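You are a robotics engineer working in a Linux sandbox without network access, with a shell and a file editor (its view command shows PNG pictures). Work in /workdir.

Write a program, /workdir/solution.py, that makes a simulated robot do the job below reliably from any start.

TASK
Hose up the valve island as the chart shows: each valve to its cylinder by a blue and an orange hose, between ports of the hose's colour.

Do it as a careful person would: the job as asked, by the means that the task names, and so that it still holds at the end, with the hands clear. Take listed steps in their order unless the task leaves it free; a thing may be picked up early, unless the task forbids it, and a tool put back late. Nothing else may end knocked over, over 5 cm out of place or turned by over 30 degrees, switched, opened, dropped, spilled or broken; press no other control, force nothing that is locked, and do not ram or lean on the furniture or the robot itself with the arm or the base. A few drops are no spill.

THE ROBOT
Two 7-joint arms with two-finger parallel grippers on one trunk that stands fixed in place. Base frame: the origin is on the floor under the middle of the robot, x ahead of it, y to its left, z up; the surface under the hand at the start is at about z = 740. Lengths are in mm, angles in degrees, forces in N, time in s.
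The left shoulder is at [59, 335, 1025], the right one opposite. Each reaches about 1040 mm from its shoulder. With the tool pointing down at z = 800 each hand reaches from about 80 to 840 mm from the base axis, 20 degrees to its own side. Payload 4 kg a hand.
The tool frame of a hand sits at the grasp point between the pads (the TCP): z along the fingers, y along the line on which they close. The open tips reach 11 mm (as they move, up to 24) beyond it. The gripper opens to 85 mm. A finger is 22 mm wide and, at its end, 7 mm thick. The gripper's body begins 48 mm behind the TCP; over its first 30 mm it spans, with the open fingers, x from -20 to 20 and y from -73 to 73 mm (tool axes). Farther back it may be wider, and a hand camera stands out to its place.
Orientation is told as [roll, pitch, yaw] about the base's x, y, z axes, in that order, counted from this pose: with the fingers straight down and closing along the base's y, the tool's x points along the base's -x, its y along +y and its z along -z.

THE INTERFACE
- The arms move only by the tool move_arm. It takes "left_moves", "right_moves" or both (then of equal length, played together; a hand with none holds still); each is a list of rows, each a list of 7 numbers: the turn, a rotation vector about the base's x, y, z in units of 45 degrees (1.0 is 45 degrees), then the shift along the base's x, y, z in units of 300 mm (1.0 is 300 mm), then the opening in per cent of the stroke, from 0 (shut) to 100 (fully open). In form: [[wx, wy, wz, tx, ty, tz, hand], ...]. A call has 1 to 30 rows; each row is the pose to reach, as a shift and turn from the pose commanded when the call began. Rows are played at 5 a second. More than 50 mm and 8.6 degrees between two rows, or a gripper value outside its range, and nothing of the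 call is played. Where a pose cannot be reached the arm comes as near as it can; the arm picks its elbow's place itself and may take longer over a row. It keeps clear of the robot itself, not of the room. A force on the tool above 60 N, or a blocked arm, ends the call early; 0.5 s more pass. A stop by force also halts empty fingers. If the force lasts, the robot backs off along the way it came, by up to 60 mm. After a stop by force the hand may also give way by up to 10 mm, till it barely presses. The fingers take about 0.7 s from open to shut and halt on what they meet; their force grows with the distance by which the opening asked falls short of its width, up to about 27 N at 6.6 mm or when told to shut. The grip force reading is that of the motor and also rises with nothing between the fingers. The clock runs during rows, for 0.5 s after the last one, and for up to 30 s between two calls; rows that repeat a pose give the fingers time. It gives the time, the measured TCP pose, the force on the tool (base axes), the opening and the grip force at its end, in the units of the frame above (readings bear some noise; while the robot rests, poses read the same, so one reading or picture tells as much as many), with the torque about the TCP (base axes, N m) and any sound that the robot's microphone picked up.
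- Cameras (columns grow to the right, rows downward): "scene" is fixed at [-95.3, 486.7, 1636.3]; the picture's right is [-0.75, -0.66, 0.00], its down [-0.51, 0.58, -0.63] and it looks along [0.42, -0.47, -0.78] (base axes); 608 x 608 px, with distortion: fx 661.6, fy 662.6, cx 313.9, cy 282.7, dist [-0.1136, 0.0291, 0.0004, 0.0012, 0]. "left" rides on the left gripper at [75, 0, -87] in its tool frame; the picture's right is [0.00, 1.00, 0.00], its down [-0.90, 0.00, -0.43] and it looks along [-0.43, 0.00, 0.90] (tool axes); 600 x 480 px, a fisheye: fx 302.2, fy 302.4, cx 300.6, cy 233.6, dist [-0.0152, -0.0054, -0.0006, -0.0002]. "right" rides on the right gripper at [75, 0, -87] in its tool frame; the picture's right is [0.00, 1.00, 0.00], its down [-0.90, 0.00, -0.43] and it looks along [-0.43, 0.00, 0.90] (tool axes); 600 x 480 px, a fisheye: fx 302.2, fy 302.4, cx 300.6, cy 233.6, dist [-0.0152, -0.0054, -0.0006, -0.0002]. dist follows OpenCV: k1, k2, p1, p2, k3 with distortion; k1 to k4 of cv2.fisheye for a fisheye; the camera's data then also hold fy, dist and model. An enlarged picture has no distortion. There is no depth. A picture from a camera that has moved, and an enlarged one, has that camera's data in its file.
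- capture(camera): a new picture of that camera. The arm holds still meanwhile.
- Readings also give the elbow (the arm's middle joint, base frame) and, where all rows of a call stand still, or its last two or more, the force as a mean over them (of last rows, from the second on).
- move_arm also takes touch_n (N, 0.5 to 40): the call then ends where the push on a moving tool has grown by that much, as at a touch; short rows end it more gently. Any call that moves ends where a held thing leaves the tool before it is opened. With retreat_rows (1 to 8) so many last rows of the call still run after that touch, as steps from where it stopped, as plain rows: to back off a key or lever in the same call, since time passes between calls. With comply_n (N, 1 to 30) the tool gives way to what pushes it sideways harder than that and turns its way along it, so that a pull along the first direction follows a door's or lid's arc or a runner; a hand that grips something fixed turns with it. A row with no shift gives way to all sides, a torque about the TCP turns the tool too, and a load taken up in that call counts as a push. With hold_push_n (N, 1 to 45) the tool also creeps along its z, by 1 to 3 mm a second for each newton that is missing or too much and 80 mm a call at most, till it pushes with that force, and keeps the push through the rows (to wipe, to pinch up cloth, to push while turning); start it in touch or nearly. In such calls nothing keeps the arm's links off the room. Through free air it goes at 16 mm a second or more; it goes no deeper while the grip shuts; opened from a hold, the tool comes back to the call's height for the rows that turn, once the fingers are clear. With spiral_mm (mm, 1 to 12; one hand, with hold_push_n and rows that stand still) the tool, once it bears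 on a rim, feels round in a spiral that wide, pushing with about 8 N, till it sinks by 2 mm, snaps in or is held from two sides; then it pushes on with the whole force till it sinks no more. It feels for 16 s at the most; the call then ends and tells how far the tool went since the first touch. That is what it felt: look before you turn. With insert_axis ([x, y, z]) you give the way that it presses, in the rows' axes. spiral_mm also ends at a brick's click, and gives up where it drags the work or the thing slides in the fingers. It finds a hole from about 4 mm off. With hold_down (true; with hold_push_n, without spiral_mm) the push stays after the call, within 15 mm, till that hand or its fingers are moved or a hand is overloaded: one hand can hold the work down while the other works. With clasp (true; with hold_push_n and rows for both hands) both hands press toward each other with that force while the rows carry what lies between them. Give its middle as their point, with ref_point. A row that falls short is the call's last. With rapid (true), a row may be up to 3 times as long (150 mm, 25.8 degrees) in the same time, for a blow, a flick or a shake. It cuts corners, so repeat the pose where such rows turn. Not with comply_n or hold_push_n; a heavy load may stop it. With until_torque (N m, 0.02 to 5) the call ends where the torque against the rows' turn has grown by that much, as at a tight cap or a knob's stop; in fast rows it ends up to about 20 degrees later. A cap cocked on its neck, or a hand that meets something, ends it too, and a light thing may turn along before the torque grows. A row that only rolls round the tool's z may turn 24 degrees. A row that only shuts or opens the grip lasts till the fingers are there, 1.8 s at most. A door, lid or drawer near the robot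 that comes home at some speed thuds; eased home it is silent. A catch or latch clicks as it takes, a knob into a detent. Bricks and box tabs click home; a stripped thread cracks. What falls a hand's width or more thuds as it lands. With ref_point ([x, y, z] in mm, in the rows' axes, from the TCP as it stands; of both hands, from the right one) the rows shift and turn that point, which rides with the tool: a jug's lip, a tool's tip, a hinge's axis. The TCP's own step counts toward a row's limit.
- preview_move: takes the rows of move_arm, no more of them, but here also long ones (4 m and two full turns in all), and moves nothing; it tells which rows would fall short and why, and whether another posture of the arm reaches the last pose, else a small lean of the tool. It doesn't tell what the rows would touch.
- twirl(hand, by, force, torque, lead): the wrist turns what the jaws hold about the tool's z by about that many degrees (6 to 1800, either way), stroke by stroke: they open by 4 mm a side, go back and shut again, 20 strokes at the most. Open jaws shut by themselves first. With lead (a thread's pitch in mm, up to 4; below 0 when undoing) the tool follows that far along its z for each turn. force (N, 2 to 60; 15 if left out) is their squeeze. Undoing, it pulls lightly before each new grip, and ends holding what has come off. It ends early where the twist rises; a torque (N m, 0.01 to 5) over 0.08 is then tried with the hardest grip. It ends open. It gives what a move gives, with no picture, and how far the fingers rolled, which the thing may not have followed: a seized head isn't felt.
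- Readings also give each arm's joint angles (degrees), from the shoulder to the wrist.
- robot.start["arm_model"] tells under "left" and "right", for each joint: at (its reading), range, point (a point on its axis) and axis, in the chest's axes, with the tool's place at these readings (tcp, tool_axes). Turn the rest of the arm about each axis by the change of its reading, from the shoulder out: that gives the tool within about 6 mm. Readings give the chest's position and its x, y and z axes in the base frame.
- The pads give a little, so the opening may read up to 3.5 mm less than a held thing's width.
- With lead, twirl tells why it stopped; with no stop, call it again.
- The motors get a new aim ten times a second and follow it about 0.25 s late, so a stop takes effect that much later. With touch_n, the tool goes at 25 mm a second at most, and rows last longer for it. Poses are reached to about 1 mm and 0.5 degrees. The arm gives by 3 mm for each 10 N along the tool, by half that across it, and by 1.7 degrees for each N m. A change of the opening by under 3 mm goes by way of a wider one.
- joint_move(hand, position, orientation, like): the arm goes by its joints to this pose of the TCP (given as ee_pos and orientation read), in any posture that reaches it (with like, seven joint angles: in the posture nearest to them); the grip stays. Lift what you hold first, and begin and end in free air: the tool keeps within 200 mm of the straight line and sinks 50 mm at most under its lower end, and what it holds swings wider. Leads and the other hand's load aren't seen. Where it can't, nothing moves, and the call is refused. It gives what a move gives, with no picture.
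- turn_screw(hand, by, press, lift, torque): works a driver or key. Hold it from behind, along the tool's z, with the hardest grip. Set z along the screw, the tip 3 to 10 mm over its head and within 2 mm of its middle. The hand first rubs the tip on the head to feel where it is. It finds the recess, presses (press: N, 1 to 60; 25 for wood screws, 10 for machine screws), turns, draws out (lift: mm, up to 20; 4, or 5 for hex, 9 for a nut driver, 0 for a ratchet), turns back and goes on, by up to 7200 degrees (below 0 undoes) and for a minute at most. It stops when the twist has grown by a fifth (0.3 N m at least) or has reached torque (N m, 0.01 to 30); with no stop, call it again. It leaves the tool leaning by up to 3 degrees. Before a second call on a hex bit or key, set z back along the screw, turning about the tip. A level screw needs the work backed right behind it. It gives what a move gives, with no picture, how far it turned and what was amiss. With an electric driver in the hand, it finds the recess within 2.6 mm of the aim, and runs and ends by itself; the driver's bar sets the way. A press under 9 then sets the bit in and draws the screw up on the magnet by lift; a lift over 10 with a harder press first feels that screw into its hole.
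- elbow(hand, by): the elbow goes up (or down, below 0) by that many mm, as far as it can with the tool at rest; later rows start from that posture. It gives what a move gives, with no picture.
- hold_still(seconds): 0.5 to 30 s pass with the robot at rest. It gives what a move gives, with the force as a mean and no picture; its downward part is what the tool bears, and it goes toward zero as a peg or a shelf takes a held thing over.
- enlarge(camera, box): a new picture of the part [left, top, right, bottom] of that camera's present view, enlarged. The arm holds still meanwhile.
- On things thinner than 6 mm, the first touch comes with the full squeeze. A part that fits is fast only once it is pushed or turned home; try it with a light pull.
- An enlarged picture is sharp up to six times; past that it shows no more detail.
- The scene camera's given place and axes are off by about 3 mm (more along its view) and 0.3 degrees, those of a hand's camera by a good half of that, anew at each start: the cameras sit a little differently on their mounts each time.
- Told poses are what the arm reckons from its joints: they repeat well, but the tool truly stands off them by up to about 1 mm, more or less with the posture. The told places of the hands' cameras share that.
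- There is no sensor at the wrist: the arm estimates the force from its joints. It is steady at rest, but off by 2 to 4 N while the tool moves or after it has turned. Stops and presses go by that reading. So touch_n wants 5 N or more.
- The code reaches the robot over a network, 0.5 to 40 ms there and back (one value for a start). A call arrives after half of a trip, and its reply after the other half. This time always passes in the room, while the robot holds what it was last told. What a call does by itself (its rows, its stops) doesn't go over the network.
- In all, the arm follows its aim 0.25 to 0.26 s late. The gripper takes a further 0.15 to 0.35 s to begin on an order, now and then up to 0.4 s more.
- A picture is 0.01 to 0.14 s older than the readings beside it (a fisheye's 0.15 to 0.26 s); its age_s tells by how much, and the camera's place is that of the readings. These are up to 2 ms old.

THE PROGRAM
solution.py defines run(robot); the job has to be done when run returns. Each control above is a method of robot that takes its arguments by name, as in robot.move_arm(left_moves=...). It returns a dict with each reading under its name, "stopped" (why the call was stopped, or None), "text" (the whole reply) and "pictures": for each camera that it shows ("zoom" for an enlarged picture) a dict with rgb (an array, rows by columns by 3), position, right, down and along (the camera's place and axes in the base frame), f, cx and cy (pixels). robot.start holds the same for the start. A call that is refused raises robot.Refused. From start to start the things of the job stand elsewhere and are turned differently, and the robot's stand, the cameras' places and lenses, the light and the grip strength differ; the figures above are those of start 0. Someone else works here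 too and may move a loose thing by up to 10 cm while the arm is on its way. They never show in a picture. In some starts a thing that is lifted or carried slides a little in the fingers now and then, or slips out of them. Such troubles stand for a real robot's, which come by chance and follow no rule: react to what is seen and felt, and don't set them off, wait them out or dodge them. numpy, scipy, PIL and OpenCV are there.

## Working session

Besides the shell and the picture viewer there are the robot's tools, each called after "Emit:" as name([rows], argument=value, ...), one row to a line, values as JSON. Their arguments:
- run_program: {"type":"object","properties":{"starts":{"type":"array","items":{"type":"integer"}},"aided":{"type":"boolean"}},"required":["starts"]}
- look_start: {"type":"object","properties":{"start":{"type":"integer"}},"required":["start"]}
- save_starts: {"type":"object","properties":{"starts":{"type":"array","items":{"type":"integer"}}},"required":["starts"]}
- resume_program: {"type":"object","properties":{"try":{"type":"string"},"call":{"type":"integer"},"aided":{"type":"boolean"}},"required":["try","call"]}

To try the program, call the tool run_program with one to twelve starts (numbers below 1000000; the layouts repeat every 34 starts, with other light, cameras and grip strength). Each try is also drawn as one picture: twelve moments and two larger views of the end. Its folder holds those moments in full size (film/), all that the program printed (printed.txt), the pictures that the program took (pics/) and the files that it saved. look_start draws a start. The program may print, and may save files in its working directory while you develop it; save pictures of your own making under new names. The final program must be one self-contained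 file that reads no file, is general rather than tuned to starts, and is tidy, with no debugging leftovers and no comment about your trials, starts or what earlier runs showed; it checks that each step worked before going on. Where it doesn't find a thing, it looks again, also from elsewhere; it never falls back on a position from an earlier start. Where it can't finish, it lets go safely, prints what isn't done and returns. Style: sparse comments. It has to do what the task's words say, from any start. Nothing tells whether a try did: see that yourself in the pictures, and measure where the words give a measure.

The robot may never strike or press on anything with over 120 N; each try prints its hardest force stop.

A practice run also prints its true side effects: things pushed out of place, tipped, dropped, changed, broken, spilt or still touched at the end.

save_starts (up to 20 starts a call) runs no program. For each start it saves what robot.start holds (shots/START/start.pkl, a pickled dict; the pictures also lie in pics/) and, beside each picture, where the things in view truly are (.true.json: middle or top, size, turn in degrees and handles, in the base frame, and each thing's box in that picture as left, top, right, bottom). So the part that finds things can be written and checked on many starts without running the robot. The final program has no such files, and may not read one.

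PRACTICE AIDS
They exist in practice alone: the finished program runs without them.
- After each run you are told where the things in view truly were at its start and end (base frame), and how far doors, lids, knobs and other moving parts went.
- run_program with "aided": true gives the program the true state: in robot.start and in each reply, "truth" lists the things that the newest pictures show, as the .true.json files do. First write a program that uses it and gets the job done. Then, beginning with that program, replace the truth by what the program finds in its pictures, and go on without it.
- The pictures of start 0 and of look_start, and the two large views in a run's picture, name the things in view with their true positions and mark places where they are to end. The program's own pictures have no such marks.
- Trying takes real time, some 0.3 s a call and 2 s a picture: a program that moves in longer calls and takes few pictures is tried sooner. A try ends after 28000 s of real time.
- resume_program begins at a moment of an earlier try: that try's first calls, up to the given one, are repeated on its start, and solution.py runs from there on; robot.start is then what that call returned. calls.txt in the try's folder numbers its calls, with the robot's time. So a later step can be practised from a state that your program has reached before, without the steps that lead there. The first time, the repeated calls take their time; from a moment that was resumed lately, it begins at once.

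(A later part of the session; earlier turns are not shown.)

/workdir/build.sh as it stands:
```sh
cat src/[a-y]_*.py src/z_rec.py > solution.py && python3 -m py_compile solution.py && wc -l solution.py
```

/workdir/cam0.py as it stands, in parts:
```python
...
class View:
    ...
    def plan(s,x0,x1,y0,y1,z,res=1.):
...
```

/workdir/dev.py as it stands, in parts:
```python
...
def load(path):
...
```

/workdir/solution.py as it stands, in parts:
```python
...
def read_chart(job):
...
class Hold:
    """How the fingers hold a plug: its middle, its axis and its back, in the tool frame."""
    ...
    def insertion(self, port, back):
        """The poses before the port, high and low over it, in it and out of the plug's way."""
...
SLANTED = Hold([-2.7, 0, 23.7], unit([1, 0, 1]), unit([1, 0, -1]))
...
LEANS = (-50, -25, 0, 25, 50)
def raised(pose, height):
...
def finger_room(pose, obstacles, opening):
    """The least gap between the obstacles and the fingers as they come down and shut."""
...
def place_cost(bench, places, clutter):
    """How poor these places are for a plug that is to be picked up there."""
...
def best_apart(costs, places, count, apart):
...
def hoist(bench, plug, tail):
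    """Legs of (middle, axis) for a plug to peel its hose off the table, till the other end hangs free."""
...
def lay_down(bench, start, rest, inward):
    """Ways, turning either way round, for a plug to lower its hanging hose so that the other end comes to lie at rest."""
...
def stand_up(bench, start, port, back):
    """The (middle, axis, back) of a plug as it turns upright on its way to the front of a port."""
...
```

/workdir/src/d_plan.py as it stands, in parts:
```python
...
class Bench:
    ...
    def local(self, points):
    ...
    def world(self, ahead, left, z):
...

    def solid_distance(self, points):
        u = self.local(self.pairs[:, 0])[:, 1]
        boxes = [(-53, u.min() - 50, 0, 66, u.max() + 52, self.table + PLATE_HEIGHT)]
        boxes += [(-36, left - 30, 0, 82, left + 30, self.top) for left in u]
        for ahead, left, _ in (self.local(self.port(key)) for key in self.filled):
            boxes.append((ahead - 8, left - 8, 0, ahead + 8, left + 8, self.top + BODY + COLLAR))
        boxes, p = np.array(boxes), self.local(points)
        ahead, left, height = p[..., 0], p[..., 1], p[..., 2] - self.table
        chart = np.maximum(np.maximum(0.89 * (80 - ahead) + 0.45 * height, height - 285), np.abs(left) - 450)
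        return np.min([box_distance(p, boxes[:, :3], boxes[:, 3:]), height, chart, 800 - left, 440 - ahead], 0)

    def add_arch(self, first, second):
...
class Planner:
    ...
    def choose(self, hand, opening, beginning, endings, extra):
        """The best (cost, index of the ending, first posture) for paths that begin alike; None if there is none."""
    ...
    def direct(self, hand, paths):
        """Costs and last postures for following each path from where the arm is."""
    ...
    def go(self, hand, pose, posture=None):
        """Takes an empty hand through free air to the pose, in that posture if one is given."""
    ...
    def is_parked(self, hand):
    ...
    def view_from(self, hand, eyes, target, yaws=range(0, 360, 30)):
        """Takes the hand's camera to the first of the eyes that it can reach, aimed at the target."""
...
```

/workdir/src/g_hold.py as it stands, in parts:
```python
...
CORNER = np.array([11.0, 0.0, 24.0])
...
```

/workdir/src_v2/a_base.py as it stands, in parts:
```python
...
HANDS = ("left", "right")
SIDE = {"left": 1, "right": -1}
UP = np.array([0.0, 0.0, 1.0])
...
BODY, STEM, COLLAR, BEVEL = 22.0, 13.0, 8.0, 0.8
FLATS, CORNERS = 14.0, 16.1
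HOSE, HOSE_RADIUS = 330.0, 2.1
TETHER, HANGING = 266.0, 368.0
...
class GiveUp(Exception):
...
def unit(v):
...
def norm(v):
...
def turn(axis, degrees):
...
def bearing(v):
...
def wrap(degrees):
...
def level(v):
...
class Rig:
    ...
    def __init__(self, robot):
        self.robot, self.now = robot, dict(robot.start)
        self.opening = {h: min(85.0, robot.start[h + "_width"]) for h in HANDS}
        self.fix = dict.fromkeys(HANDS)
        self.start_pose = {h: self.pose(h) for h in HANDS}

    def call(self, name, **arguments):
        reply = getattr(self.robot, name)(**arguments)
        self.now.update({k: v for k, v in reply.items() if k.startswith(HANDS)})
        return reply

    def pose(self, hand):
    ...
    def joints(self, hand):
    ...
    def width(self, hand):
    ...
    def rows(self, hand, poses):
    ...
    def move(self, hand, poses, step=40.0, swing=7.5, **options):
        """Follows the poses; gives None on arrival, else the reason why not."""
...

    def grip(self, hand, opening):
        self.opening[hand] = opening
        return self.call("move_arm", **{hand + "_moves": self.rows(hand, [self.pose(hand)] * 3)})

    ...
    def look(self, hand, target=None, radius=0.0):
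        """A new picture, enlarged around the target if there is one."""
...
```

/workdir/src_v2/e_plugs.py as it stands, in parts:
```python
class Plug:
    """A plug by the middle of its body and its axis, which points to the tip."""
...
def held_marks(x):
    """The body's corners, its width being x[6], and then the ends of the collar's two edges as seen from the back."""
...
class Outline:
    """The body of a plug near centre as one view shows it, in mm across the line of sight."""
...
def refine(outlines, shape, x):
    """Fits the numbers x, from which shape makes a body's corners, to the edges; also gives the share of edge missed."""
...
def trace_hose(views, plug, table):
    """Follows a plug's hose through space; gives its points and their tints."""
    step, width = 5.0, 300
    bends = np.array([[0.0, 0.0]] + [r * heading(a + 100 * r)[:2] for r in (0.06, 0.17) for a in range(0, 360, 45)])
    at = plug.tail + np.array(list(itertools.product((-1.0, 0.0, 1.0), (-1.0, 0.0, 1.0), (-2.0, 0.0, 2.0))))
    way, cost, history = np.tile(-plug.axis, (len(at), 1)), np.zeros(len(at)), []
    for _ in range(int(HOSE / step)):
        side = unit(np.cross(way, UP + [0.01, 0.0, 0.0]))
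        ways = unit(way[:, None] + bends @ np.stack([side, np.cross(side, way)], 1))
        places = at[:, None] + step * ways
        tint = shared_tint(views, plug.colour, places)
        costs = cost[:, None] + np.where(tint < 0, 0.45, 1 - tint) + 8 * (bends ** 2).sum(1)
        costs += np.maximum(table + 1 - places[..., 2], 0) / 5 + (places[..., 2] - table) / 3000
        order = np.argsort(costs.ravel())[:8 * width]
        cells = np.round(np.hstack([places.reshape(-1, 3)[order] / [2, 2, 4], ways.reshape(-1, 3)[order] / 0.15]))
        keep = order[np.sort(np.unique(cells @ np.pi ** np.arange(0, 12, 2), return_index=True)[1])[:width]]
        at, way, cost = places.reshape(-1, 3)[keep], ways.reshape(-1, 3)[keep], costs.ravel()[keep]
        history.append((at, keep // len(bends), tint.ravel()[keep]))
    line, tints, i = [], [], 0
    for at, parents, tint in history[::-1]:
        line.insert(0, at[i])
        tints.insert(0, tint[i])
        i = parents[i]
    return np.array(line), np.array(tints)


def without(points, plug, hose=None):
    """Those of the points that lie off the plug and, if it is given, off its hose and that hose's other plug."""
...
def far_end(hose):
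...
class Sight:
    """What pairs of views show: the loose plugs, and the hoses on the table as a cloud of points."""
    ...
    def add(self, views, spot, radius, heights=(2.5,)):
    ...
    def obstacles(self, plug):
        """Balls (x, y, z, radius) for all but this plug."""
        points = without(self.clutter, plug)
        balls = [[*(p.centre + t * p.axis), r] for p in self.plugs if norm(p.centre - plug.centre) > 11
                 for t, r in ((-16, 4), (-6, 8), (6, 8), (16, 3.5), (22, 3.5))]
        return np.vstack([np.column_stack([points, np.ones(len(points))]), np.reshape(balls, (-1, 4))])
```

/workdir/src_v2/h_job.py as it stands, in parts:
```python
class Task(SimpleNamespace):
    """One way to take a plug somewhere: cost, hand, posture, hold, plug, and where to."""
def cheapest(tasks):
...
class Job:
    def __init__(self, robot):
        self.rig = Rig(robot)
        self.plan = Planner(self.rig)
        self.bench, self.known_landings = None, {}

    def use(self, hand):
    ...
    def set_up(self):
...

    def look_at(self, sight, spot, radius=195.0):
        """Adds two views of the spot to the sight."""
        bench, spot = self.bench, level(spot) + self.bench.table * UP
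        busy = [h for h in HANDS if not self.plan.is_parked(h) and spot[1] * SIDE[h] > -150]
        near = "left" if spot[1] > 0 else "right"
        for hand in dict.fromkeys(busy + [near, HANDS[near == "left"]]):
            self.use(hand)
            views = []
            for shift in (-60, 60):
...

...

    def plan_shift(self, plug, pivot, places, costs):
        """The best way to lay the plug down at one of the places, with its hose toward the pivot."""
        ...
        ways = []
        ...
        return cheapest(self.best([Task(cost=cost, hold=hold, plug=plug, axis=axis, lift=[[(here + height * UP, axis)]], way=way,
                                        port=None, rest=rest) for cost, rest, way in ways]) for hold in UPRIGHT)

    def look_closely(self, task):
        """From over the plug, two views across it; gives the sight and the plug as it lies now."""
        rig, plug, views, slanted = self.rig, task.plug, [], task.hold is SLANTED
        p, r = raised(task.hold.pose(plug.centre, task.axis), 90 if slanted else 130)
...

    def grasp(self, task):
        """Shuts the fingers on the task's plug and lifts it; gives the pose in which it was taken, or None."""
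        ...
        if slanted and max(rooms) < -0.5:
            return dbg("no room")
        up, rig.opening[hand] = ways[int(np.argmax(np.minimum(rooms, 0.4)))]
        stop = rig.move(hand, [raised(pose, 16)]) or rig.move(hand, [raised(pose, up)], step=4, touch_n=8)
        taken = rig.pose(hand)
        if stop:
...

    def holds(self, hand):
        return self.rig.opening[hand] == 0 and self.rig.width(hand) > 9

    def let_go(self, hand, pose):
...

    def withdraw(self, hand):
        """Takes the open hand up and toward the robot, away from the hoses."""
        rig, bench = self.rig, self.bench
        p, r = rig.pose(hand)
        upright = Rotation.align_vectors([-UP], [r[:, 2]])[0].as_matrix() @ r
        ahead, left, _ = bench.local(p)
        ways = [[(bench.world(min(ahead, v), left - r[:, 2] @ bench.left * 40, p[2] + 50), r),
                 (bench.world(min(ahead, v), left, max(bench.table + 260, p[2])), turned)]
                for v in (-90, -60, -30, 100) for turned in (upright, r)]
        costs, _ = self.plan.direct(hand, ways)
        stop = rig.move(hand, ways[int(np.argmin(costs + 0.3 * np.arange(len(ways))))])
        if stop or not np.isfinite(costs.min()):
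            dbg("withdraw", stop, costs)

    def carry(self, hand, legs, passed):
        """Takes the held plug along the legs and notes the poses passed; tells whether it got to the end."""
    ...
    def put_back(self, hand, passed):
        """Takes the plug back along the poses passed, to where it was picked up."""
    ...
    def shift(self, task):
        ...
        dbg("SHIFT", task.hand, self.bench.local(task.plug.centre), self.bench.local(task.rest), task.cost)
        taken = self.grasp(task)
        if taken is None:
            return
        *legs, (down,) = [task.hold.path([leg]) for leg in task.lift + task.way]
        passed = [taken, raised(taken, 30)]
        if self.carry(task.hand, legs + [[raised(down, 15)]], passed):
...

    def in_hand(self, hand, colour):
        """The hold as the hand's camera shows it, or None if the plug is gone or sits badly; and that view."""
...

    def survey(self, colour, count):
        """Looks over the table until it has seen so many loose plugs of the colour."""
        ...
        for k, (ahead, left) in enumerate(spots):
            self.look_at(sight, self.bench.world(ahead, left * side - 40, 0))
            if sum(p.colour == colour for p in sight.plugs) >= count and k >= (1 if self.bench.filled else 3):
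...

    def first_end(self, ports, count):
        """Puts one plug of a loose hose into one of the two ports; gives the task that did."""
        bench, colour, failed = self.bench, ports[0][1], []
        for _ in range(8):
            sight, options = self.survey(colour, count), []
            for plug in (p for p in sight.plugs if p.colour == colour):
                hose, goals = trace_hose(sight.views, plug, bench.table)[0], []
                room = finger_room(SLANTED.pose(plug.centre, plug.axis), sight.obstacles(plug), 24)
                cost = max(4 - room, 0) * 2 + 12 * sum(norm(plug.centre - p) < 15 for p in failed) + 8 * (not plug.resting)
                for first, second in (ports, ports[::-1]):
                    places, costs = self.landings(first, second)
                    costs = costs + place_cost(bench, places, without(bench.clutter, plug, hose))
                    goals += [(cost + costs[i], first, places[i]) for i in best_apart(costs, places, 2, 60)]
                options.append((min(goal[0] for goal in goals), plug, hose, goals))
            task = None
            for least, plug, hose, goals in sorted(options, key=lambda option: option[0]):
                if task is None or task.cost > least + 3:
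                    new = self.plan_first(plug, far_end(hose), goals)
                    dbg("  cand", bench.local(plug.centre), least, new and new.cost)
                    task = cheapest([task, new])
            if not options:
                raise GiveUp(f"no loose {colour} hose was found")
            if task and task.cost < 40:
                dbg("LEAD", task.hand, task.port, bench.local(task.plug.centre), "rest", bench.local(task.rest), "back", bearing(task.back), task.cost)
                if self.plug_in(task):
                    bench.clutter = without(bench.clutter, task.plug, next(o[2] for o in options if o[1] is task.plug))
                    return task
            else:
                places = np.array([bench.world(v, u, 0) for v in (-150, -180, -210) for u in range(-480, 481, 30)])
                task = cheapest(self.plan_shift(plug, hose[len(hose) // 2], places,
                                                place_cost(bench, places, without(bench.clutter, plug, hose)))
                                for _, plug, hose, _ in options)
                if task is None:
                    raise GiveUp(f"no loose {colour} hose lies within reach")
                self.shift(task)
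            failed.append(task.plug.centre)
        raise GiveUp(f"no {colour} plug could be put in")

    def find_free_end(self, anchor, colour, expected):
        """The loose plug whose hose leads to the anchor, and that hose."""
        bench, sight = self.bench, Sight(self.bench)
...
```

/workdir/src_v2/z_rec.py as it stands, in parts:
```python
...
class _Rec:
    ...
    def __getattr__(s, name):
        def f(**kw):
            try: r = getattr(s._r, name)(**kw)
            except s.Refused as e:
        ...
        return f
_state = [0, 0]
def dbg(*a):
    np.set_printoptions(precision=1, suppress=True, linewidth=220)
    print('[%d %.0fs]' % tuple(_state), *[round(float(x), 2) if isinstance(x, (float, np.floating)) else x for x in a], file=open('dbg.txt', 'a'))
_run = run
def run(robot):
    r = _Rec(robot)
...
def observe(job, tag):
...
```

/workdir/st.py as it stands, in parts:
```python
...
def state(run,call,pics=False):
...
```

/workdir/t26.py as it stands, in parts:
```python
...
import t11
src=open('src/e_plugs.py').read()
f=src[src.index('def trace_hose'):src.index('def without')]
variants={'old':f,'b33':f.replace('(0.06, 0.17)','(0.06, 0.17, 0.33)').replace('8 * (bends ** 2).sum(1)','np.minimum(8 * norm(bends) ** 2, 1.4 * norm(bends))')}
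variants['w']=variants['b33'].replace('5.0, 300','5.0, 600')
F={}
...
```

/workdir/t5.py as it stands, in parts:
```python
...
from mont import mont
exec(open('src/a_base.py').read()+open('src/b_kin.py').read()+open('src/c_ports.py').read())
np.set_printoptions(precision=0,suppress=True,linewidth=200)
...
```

```bash
cd /workdir; python3 - <<'EOF'
import json,glob
for f in sorted(glob.glob('runs/014*/log.json')):
    for i,r in enumerate(json.load(open(f))):
        if isinstance(r[2],dict) and r[2].get('heard')=='thud': print(f,i,r[0],r[1],r[2]['left_width'],r[2]['right_width'])
p='src/e_plugs.py'; s=open(p).read()
s=s.replace('(0.06, 0.17)','(0.06, 0.17, 0.33)').replace('8 * (bends ** 2).sum(1)','np.minimum(8 * norm(bends) ** 2, 1.4 * norm(bends))').replace('5.0, 300','5.0, 600')
open(p,'w').write(s)

p='src/a_base.py'; s=open(p).read()
s=s.replace('''        self.fix = dict.fromkeys(HANDS)
''','''        self.fix, self.sounds = dict.fromkeys(HANDS), ""
''')
s=s.replace('''        self.now.update({k: v for k, v in reply.items() if k.startswith(HANDS)})
''','''        self.now.update({k: v for k, v in reply.items() if k.startswith(HANDS)})
        self.sounds += str(reply.get("heard", ""))
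''')
s=s.replace('''    def grip(self, hand, opening):
''','''    def can_follow(self, hand, poses):
        text = self.robot.preview_move(**{hand + "_moves": self.rows(hand, poses)})["text"]
        dbg("preview", text[:300])
        return "hand would fall short" not in text

    def grip(self, hand, opening):
''')
open(p,'w').write(s)

p='src/h_job.py'; s=open(p).read()
def between(s,a,b): return s[s.index(a):s.index(b)]
s=s.replace("self.bench, self.known_landings = None, {}","self.bench, self.known_landings, self.failed, self.lying = None, {}, [], []")
s=s.replace(between(s,"    def look_at(","    def plan_shift("),'''    def look_at(self, sight, spot, across, radius=195.0):
        """Adds two views of the spot to the sight, from eyes that lie apart in the direction across."""
        bench, spot = self.bench, level(spot) + self.bench.table * UP
        busy = [h for h in HANDS if not self.plan.is_parked(h) and spot[1] * SIDE[h] > -150]
        near = "left" if spot[1] > 0 else "right"
        middle = np.array([np.clip(spot[0], 330, bench.origin[0] - 20), spot[1], bench.table + 400])
        for hand in dict.fromkeys(busy + [near, HANDS[near == "left"]]):
            self.use(hand)
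            views = []
            for eye in (middle - 60 * across, middle + 60 * across):
                toward = unit(np.array([330, 250 * SIDE[hand], eye[2]]) - middle)
                if self.plan.view_from(hand, [eye + 60 * k * toward for k in range(4)], spot):
                    views.append(self.rig.look(hand, spot, radius))
            if len(views) == 2:
                return sight.add(views, spot, radius - 5)
        return sight

    def setback(self, hand, task):
        """The cost of a task's likeness to those that have failed."""
        cost = 0
        for old in self.failed:
            if norm(old.plug.centre - task.plug.centre) < 25 and (old.port is None) == (task.port is None):
                alike = old.hand == hand and old.port == task.port
                cost += 3 + 3 * alike + 3 * (alike and old.hold is task.hold and old.lean == task.lean)
        return cost

    def best(self, tasks):
        """The best of the tasks, which take one plug by one hold and lift it alike, with its arm; or None."""
        first, found = tasks[0], []
        hold = first.hold
        beginning = [raised(hold.pose(first.plug.centre, first.axis), h) for h in (200, 90, 0, 35)] + hold.path(first.lift)
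        endings = [self.ending(task) for task in tasks]
        for hand in HANDS:
            choice = self.plan.choose(hand, 26.0, beginning, endings, [t.cost + self.setback(hand, t) for t in tasks])
            if choice:
                cost = choice[0] + 0.5 * self.plan.is_parked(hand)
                found.append(Task(**{**vars(tasks[choice[1]]), "cost": cost, "hand": hand, "posture": choice[2]}))
        return cheapest(found)

    def ending(self, task):
        """The poses of a task that follow the lift."""
        path = task.hold.path(task.way)
        return path + (task.hold.insertion(self.bench.port(task.port), task.back) if task.port else [raised(path[-1], 160)])

    def best_slanted(self, tasks):
        """The best of the tasks by the steeper hold or, where that serves badly, by the flatter one."""
        found = None
        for extra, hold in zip((0, 2), SLANTED):
            if tasks and (found is None or found.cost > min(t.cost for t in tasks) + 4):
                found = cheapest([found, self.best([Task(**{**vars(t), "cost": t.cost + extra, "hold": hold}) for t in tasks])])
        return found

    def plan_first(self, plug, tail, goals):
        """The best way to lift a loose hose and to put this plug into a port; goals are (cost, ports, resting place)."""
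        bench, tasks = self.bench, []
        lift = hoist(bench, plug, tail)
        for (cost, (port, other), rest), lean in itertools.product(goals, LEANS):
            back, inward = turn(UP, lean) @ -bench.ahead, unit(level(bench.port(port) - rest))
            # Turned this way round, the plug twists the hose by as much as the second plug will untwist it.
            twist = bench.side(port, other) * wrap(bearing(inward) - bearing(back))
            if 0 < twist < 160:
                for way in lay_down(bench, lift[-1][-1], rest, inward):
                    way = way + [stand_up(bench, way[-1][-1], bench.port(port), back)]
                    tasks.append(Task(cost=cost + (twist / 100) ** 2 + (lean / 60) ** 2, plug=plug, axis=plug.axis,
                                      lift=lift, way=way, port=port, lean=lean, back=back, rest=rest))
        return self.best_slanted(tasks)

    def plan_second(self, plug, first, second, cost=0.0):
        """The best way to put the free plug of the hose that sits in the first port into the second."""
        bench, tasks = self.bench, []
        inward = level(bench.port(first) - plug.centre)
        lift = level(plug.centre) + unit(inward) * max(norm(inward) - 260, 0) + (bench.table + 110) * UP, plug.axis
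        for lean in LEANS:
            back = turn(UP, lean) @ -bench.ahead
            swing = wrap(bearing(back) - bearing(plug.axis))
            tasks.append(Task(cost=cost + (swing / 90) ** 2 + (lean / 45) ** 2, plug=plug, axis=plug.axis, lift=[[lift]],
                              way=[stand_up(bench, lift, bench.port(second), back)], port=second, lean=lean, back=back))
        return self.best_slanted(tasks)

    def landings(self, first, second):
        """Places for the free plug of a hose that sits in the first port, and the costs of taking it on to the second."""
        bench, anchor, side = self.bench, self.bench.port(first), self.bench.side(first, second)
        if (first, second) not in self.known_landings:
            angles, filled = np.arange(-66, 67, 6), bench.filled
            ways = np.array([turn(UP, -side * a) @ -bench.ahead for a in angles])
            places, costs = level(anchor) + TETHER * ways, np.full(len(ways), 15.0)
            bench.filled = filled | {first}
            for i in np.flatnonzero(place_cost(bench, places, []) < 20):
                # The hose draws a plug that is let go a little back, and its twist turns it.
                centre = places[i] - 12 * ways[i] + (bench.table + FLATS / 2) * UP
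                task = self.plan_second(Plug(first[1], centre, turn(UP, 20 * side) @ ways[i]), first, second)
                costs[i] = min(task.cost if task else np.inf, 15.0)
            bench.filled = filled
            self.known_landings[first, second] = places, ndimage.gaussian_filter1d(costs, 0.8) + ((90 - angles) / 90) ** 2, angles
            dbg("  landings", first, costs)
        return self.known_landings[first, second]

''')
s=s.replace("port=None, rest=rest)","port=None, lean=0, rest=rest)")
s=s.replace("task.hold is SLANTED","task.hold in SLANTED")
s=s.replace('''            return dbg("no room")
''','''            return dbg("no room")
        if len(self.failed) < 8 and not rig.can_follow(hand, [pose] + hold.path(task.lift) + self.ending(task)):
            return dbg("would fall short")
''')
s=s.replace("self.rig.width(hand) > 9","self.rig.width(hand) > 1.5")
s=s.replace(between(s,"    def withdraw(","    def carry("),'''    def withdraw(self, hand):
        """Takes the open hand up and toward the robot, away from the hoses."""
        rig, bench = self.rig, self.bench
        p, r = rig.pose(hand)
        upright = Rotation.align_vectors([-UP], [r[:, 2]])[0].as_matrix() @ r
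        ahead, left, _ = bench.local(p)
        left -= r[:, 2] @ bench.left * 40
        ways = [[(bench.world(min(ahead, v), left, p[2] + 50), r), (bench.world(min(ahead, v), left, max(bench.table + z, p[2])), turned)]
                for z in (260, 190) for v in (-90, -60, -30, 100) for turned in (upright, r)]
        costs = self.plan.direct(hand, ways)[0] + 0.3 * np.arange(len(ways))
        stop = rig.move(hand, ways[int(np.argmin(costs))] if np.isfinite(costs.min()) else [(p + 40 * UP - 80 * r[:, 2], r)])
        if stop or not np.isfinite(costs.min()):
            dbg("withdraw", stop, costs)

''')
s=s.replace('''        taken = self.grasp(task)
        if taken is None:
            return
        *legs''','''        taken = self.grasp(task)
        self.failed.append(task)
        if taken is None:
            return
        *legs''')
s=s.replace(between(s,"    def in_hand(","    def survey("),'''    def in_hand(self, task, hold):
        """The hold as the hand's camera shows it; the given one where the picture is unclear."""
        (p, r), planned = self.rig.pose(task.hand), task.hold
        centre, axes = p + r @ planned.centre, planned.axes @ r.T
        outline = Outline(self.rig.look(task.hand, centre + 12 * axes[0], 42), task.plug.colour, centre)
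        if not outline.found:
            dbg("in hand: nothing")
            return hold
        x = [*(axes @ (outline.middle - centre)), 0, 0, CORNERS]
        x, misfit = refine([outline], lambda x: centre + held_marks(np.insert(x, 4, 0)) @ axes, x)
        dbg("in hand", x, misfit, self.rig.width(task.hand))
        seen = Hold(planned.centre + x[:3] @ planned.axes, planned.axis, planned.back)
        return seen if misfit < 0.3 and (hold is planned or norm(seen.centre - hold.centre) > 2) else hold

    def push(self, task, hold, at, start):
        """Pushes a point of the hand from start mm over a place on down; gives how far over it the point stopped."""
        rig, hand = self.rig, task.hand
        # The slanted hand gives way toward the robot, so the push leans away from it.
        poses = [hold.pose(at + z * UP + 0.25 * min(z - 2, 0) * task.back, -UP, task.back) for z in (start, -6.5)]
        stop = rig.move(hand, poses, step=1.5, touch_n=38)
        (p, r), force = rig.pose(hand), rig.now[hand + "_wrist_force"]
        height = (p + r @ hold.centre - at)[2]
        dbg("pushed", height, np.array([force @ task.back, force @ np.cross(UP, task.back), force[2]]), rig.sounds, stop, "tilt", norm(between(r, poses[0][1])))
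        rig.move(hand, [raised((p, r), np.clip(force[2] / 6, 0, 6))])
        dbg("   relaxed", np.array(rig.now[hand + "_wrist_force"]), rig.sounds)
        return height

    def press_home(self, task, middle):
        """Lets go of a plug in its port and presses on its shoulders with the fingertips; tells whether it is home."""
        rig, hand = self.rig, task.hand
        tips, top = Hold(CORNER, task.hold.axis, task.hold.back), level(middle) + (self.bench.top + BODY) * UP - task.back
        rig.grip(hand, 27.0)
        rig.move(hand, [tips.pose(top + 11 * UP, -UP, task.back)], step=10)
        rig.grip(hand, 9.5)
        height = self.push(task, tips, top, 6)
        rig.move(hand, [raised(rig.pose(hand), 6)])
        return "snap" in rig.sounds or -3.5 < height < 0.5

    def seat(self, task, hold):
        """From over the task's port, puts the held plug in and lets go of it; tells whether it snapped in."""
        rig, hand, port = self.rig, task.hand, self.bench.port(task.port)
        for spiral in (5, 8):
            hold = self.in_hand(task, hold)
            _, high, low, seated, away = hold.insertion(port, task.back)
            rig.sounds = ""
            if rig.move(hand, [high, low], step=8, touch_n=12) is None:
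                reply = rig.call("move_arm", **{hand + "_moves": rig.rows(hand, [rig.pose(hand)] * 5)},
                                 hold_push_n=10, spiral_mm=spiral, insert_axis=[0, 0, -1])
                dbg("felt", rig.pose(hand)[0] - seated[0], rig.sounds, rig.width(hand), reply.get("the %s tool went since the first touch" % hand),
                    "tilt", norm(between(rig.pose(hand)[1], seated[1])), str(reply["stopped"])[25:70])
            p, r = rig.pose(hand)
            middle = p + r @ hold.centre
            height = middle[2] - port[2] - BODY / 2
            if height < 8 or not self.holds(hand):
                break
            rig.move(hand, [raised((p, r), high[0][2] - p[2])], step=8)
        else:
            return False
        if self.holds(hand):
            self.push(task, hold, middle - height * UP, height)
        else:
            middle = port
        if len(self.bench.filled) in (0, 3) and "snap" in rig.sounds:
            dbg("test press"); self.press_home(task, middle)
        if "snap" not in rig.sounds and not self.press_home(task, middle):
            return False
        self.bench.filled.add(task.port)
        rig.grip(hand, 27.0)
        rig.move(hand, [raised(away, rig.pose(hand)[0][2] - seated[0][2])], step=15)
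        self.withdraw(hand)
        return True

    def take_out(self, task):
        """From near the task's port, takes the plug that is in it back to where it was picked up."""
        rig, hand = self.rig, task.hand
        _, high, _, seated, away = task.hold.insertion(self.bench.port(task.port), task.back)
        if not self.holds(hand):
            rig.grip(hand, 27.0)
            rig.move(hand, [away], step=15)
            rig.move(hand, [raised(seated, 2)], step=10, touch_n=15)
            rig.grip(hand, 0.0)
            dbg("take out", rig.width(hand))
            rig.move(hand, [high], step=8)
        self.bench.filled.discard(task.port)
        self.put_back(hand, task.passed)

    def plug_in(self, task):
        """Does the task; tells whether the plug then sits in its port."""
        hand, taken = task.hand, self.grasp(task)
        self.failed.append(task)
        if taken is None:
            return False
        task.passed, hold = [taken, raised(taken, 30)], self.in_hand(task, task.hold)
        if self.carry(hand, [hold.path([leg]) for leg in task.lift + task.way], task.passed):
            task.before_port = task.passed[-1], self.rig.joints(hand)
            if self.carry(hand, [hold.insertion(self.bench.port(task.port), task.back)[:2]], task.passed):
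                if self.seat(task, hold):
                    observe(self, "done")
                    self.failed.pop()
                    return True
                observe(self, "not seated")
                self.take_out(task)
                return False
        self.put_back(hand, task.passed)
        observe(self, "failed")
        return False

''')
s=s.replace("self.bench.world(ahead, left * side - 40, 0))","self.bench.world(ahead, left * side - 40, 0), self.bench.ahead)")
s=s.replace(between(s,"    def first_end(","def run("),'''    def first_end(self, ports, count):
        """Puts one plug of a loose hose into one of the two ports; gives the task that did."""
        bench, colour = self.bench, ports[0][1]
        for _ in range(10):
            sight, options = self.survey(colour, count), []
            self.lying = [p for p in sight.plugs if p.colour == colour]
            for plug in self.lying:
                hose, goals = trace_hose(sight.views, plug, bench.table)[0], []
                for order in (ports, ports[::-1]):
                    places, costs, angles = self.landings(*order)
                    costs = costs + place_cost(bench, places, without(bench.clutter, plug, hose)) + 50 * (angles < 10)
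                    goals += [(sight.hindrance(plug) + costs[i], order, places[i]) for i in best_apart(costs, places, 2, 50)]
                options.append((min(goal[0] for goal in goals), plug, hose, goals))
            if not options:
                raise GiveUp(f"no loose {colour} hose was found")
            task = None
            for least, plug, hose, goals in sorted(options, key=lambda option: option[0]):
                if task is None or task.cost > least + 3:
                    new = self.plan_first(plug, far_end(hose), goals)
                    dbg("  cand", bench.local(plug.centre), least, new and new.cost)
                    task = cheapest([task, new])
            if task and task.cost < 30:
                dbg("LEAD", task.hand, task.port, bench.local(task.plug.centre), "rest", bench.local(task.rest), "back", bearing(task.back), task.cost, SLANTED.index(task.hold))
                if self.plug_in(task):
                    bench.clutter = without(bench.clutter, task.plug, next(o[2] for o in options if o[1] is task.plug))
                    return task
            else:
                places = np.array([bench.world(v, u, 0) for v in (-130, -160, -190) for u in range(-480, 481, 30)])
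                task = cheapest(self.plan_shift(plug, hose[len(hose) // 2], places,
                                                place_cost(bench, places, without(bench.clutter, plug, hose)))
                                for _, plug, hose, _ in options)
                if task is None:
                    raise GiveUp(f"no loose {colour} hose lies within reach")
                self.shift(task)
        raise GiveUp(f"no {colour} plug could be put in")

    def find_free_end(self, first, expected, alone):
        """The loose plug whose hose leads to the first port, with that hose and the sight; None if in doubt."""
        bench, sight, anchor = self.bench, Sight(self.bench), self.bench.port(first)
        top = anchor + (BODY + COLLAR) * UP
        around = [anchor + v * bench.ahead + u * bench.left for v in (-170, 70) for u in (-140, 140)]
        spots = [expected + 0.3 * (anchor - expected)] + sorted(around, key=lambda p: norm(p - expected))
        for spot, limit in zip(spots, (3, 5, 5, 5, 7)):
            self.look_at(sight, spot, unit(np.cross(spot - anchor, UP)))
            found = []
            for plug in sight.plugs:
                if plug.colour == first[1] and norm(plug.tail - top) < HOSE:
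                    hose, tint = trace_hose(sight.views, plug, bench.table)
                    miss = norm(hose[-12:] - top).min()
                    flat = tint.mean() > 0.85 and hose[:, 2].max() < bench.table + 25
                    old = any(norm(plug.centre - p.centre) < 12 and plug.axis @ p.axis > 0.9 for p in self.lying)
                    doubt = min(miss, 150) / 50 + 3 * flat + 4 * old + norm(level(plug.centre - expected)) / 100
                    found.append((0 if alone else doubt, plug, hose))
                    dbg("  cand", bench.local(plug.centre), plug.axis, plug.resting, norm(level(plug.centre - top)), miss, tint.mean(), hose[:, 2].max(),
                        "off", norm(level(plug.centre - expected)), "doubt", doubt)
            found.sort(key=lambda f: f[0])
            if found and found[0][0] < limit and all(f[0] > found[0][0] + 1.5 for f in found[1:]):
                return *found[0][1:], sight
        return None

    def second_end(self, first, second, expected, alone):
        """Puts the free plug of the hose that sits in the first port into the second; tells whether it did."""
        bench = self.bench
        for _ in range(7):
            found = self.find_free_end(first, expected, alone)
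            if found is None:
                return False
            plug, hose, sight = found
            bench.clutter = without(bench.clutter, plug, hose)
            task = self.plan_second(plug, first, second, sight.hindrance(plug))
            if task is None or task.cost > 10:
                places, costs, _ = self.landings(first, second)
                shift = self.plan_shift(plug, bench.port(first), places, costs + place_cost(bench, places, bench.clutter))
                task = task if task and (shift is None or task.cost < shift.cost + 6) else shift
            if task is None:
                return False
            if task.port is None:
                self.shift(task)
                expected = task.rest
                continue
            dbg("TRAIL", task.hand, task.port, "back", bearing(task.back), task.cost, SLANTED.index(task.hold))
            if self.plug_in(task):
                return True
            expected = plug.centre
        return False

    def lay_hose(self, ports, loose):
        """Joins two ports by one of so many loose hoses of their colour."""
        for _ in range(3):
            task = self.first_end(ports, 2 * loose)
            second = ports[task.port == ports[0]]
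            if self.second_end(task.port, second, task.rest, loose == 1):
                self.bench.add_arch(*ports)
                self.failed = []
                return
            # Lifting the first plug out again draws the other one free, wherever it lies.
            dbg("START OVER")
            self.use(task.hand)
            self.rig.opening[task.hand] = 27.0
            if not self.plan.go(task.hand, *task.before_port):
                break
            self.take_out(task)
            self.failed.append(task)
        raise GiveUp(f"the free end of a {ports[0][1]} hose could not be put in")

    def work(self):
        self.set_up()
        chart = read_chart(self)
        links = sorted(chart, key=lambda link: (link[0] != self.bench.valves[1], -abs(link[0] - link[1])))
        for colour in ("blue", "orange"):
            for k, link in enumerate(links):
                self.lay_hose([(index, colour) for index in link], len(links) - k)
        dbg("ALL DONE")


''')
open(p,'w').write(s)

p='src/e_plugs.py'; s=open(p).read()
s=s.replace('''        return np.vstack([np.column_stack([points, np.ones(len(points))]), np.reshape(balls, (-1, 4))])
''','''        return np.vstack([np.column_stack([points, np.ones(len(points))]), np.reshape(balls, (-1, 4))])

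    def hindrance(self, plug):
        """The cost of taking up this plug as it lies."""
        room = finger_room(SLANTED[0].pose(plug.centre, unit(plug.axis + 1e-3)), self.obstacles(plug), 24)
        return 2 * max(4 - room, 0) + 8 * (not plug.resting)
''')
open(p,'w').write(s)
p='src/d_plan.py'; s=open(p).read()
s=s.replace('''    def solid_distance(self, points):
''','''    def side(self, first, second):
        return np.sign((self.port(second) - self.port(first)) @ self.left)

    def solid_distance(self, points):
''')
open(p,'w').write(s)

p='src/z_rec.py'; s=open(p).read()
s=s.replace("            try: r = getattr","            if s.t > CAP and not _state[2]: _state[2] = 1; raise GiveUp('dev cap')\n            try: r = getattr").replace("_state = [0, 0]","_state = [0, 0, 0]; CAP = 640").replace("% tuple(_state)","% tuple(_state[:2])")
open(p,'w').write(s)
EOF
sh build.sh; python3 -m pyflakes solution.py 2>&1 | head; grep -n "SLANTED" solution.py
```

```text
runs/014_start35/log.json 246 move_arm {'right_moves': 10} 27.3 26.9
runs/014_start36/log.json 198 move_arm {'right_moves': 8} 85.2 27.1
runs/014_start36/log.json 243 move_arm {'right_moves': 8} 85.2 27.6
runs/014_start36/log.json 288 move_arm {'right_moves': 8} 85.2 27.6
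1599 solution.py
python3.13: No module named pyflakes
964:        room = finger_room(SLANTED[0].pose(plug.centre, unit(plug.axis + 1e-3)), self.obstacles(plug), 24)
1004:SLANTED = [slanted_hold(30), slanted_hold(43)]
1164:        for extra, hold in zip((0, 2), SLANTED):
1230:        rig, plug, views, slanted = self.rig, task.plug, [], task.hold in SLANTED
1242:        rig, hand, hold, slanted = self.rig, task.hand, task.hold, task.hold in SLANTED
1467:                dbg("LEAD", task.hand, task.port, bench.local(task.plug.centre), "rest", bench.local(task.rest), "back", bearing(task.back), task.cost, SLANTED.index(task.hold))
1525:            dbg("TRAIL", task.hand, task.port, "back", bearing(task.back), task.cost, SLANTED.index(task.hold))
```

```bash
cd /workdir; python3 - <<'EOF'
p='src/h_job.py'; s=open(p).read()
s=s.replace('''    def holds(self, hand):
        return self.rig.opening[hand] == 0 and self.rig.width(hand) > 1.5
''','''    def holds(self, hand, least=9.0):
        return self.rig.opening[hand] == 0 and self.rig.width(hand) > least
''')
s=s.replace('''        if self.holds(hand):
            rig.move(hand, [raised(pose, 1)], step=10, touch_n=8)''','''        if self.holds(hand, PINCHED):
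            rig.move(hand, [raised(pose, 1)], step=10, touch_n=8)''')
s=s.replace('''        if self.holds(hand):
            self.rig.move(hand, passed[:0:-1]''','''        if self.holds(hand, PINCHED):
            self.rig.move(hand, passed[:0:-1]''')
s=s.replace('''        if not self.holds(hand):
            rig.grip(hand, 27.0)
            rig.move(hand, [away]''','''        if not self.holds(hand, PINCHED):
            rig.grip(hand, 27.0)
            rig.move(hand, [away]''')
s=s.replace('''            self.push(task, hold, middle - height * UP, height)
        else:''','''            self.push(task, hold, middle - height * UP, height)
        elif self.holds(hand, PINCHED):
            return False
        else:''')
s=s.replace('''        stop = rig.move(hand, poses, step=1.5, touch_n=38)
        (p, r), force = rig.pose(hand), rig.now[hand + "_wrist_force"]''','''        stop = rig.move(hand, poses, step=1.5, touch_n=38)
        (p, r), force = rig.pose(hand), np.array(rig.now[hand + "_wrist_force"])''')
open(p,'w').write(s)
p='src/a_base.py'; s=open(p).read()
s=s.replace("HOSE, HOSE_RADIUS = 330.0, 2.1","HOSE, PINCHED = 330.0, 1.5")
open(p,'w').write(s)
EOF
grep -n HOSE_RADIUS src/*; sh build.sh; cat > t27.py <<'EOF'
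from st import *
import t11
run=sys.argv[1]; job,L,V=state(run,19); b=job.bench
ids=[i for i in V if i>18 and not V[i].fisheye][:4]
S=Sight(b); S.add([V[ids[0]],V[ids[1]]],b.world(-115,380,740),190); S.add([V[ids[2]],V[ids[3]]],b.world(-115,90,740),190)
job.survey=lambda c,n:S
job.plug_in=lambda t:True
for link in ((2,5),(1,4),(3,0)):
    t=time.time(); job.first_end([(i,'blue') for i in link],6); print(time.time()-t)
EOF
python3 t27.py 014_start38
```

```text
1601 solution.py
  landings (2, 'blue') [15.    1.49  1.43  1.37  1.33  1.29  1.26  1.25  1.25  1.27  1.29  1.33  1.37  1.52  2.54  3.86  4.05  3.13  2.8   2.58  2.53  2.79 15.  ]
  landings (5, 'blue') [15.    1.69  1.63  1.59  1.55  1.51  1.48  1.59  1.45  1.46  1.53  2.01  2.4   2.7   3.23  2.52  1.59  1.5   1.45  1.42  1.4   1.39 15.  ]
  cand [-242.9   413.84  747.37] 1.889891744316457 4.31339800130916
LEAD right (5, 'blue') [-242.9   413.84  747.37] rest [-175.19  -78.51    0.  ] back -130.10129415207408 4.31339800130916 0
14.625234603881836
  landings (1, 'blue') [15.    1.49  1.41  1.36  1.32  1.28  1.25  1.24  1.24  1.26  1.28  1.31  1.36  1.46  2.1   2.57  4.66  4.52  4.49  4.08  3.78  4.27 15.  ]
  landings (4, 'blue') [15.    1.77  1.73  1.69  1.67  1.65  1.64  1.64  1.7   1.69  2.25  2.37  2.84  2.95  1.89  1.56  1.5   1.44  1.39  1.36  1.35  1.35 15.  ]
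  cand [-116.52  374.81  747.37] 1.8029668921703572 4.40060249255349
LEAD right (4, 'blue') [-116.52  374.81  747.37] rest [-175.23   16.43    0.  ] back -155.1012941520491 4.40060249255349 0
15.634904384613037
  landings (3, 'blue') [15.    1.78  1.74  1.92  2.01  1.93  1.94  2.03  2.02  2.29  2.69  3.35  2.22  1.9   2.13  1.56  1.56  1.89  1.97  2.21  2.84  5.1  15.  ]
  landings (0, 'blue') [15.    1.73  1.46  1.43  1.36  1.26  1.25  1.24  1.21  1.2   1.06  1.3   1.32  1.4   2.29  3.48  6.7  12.32 15.   15.   15.   15.   15.  ]
  cand [-182.25  388.11  747.37] 2.1004568531272074 4.567839251312418
LEAD right (3, 'blue') [-182.25  388.11  747.37] rest [-157.67  140.      0.  ] back -155.1012941520491 4.567839251312418 0
13.998578071594238
```

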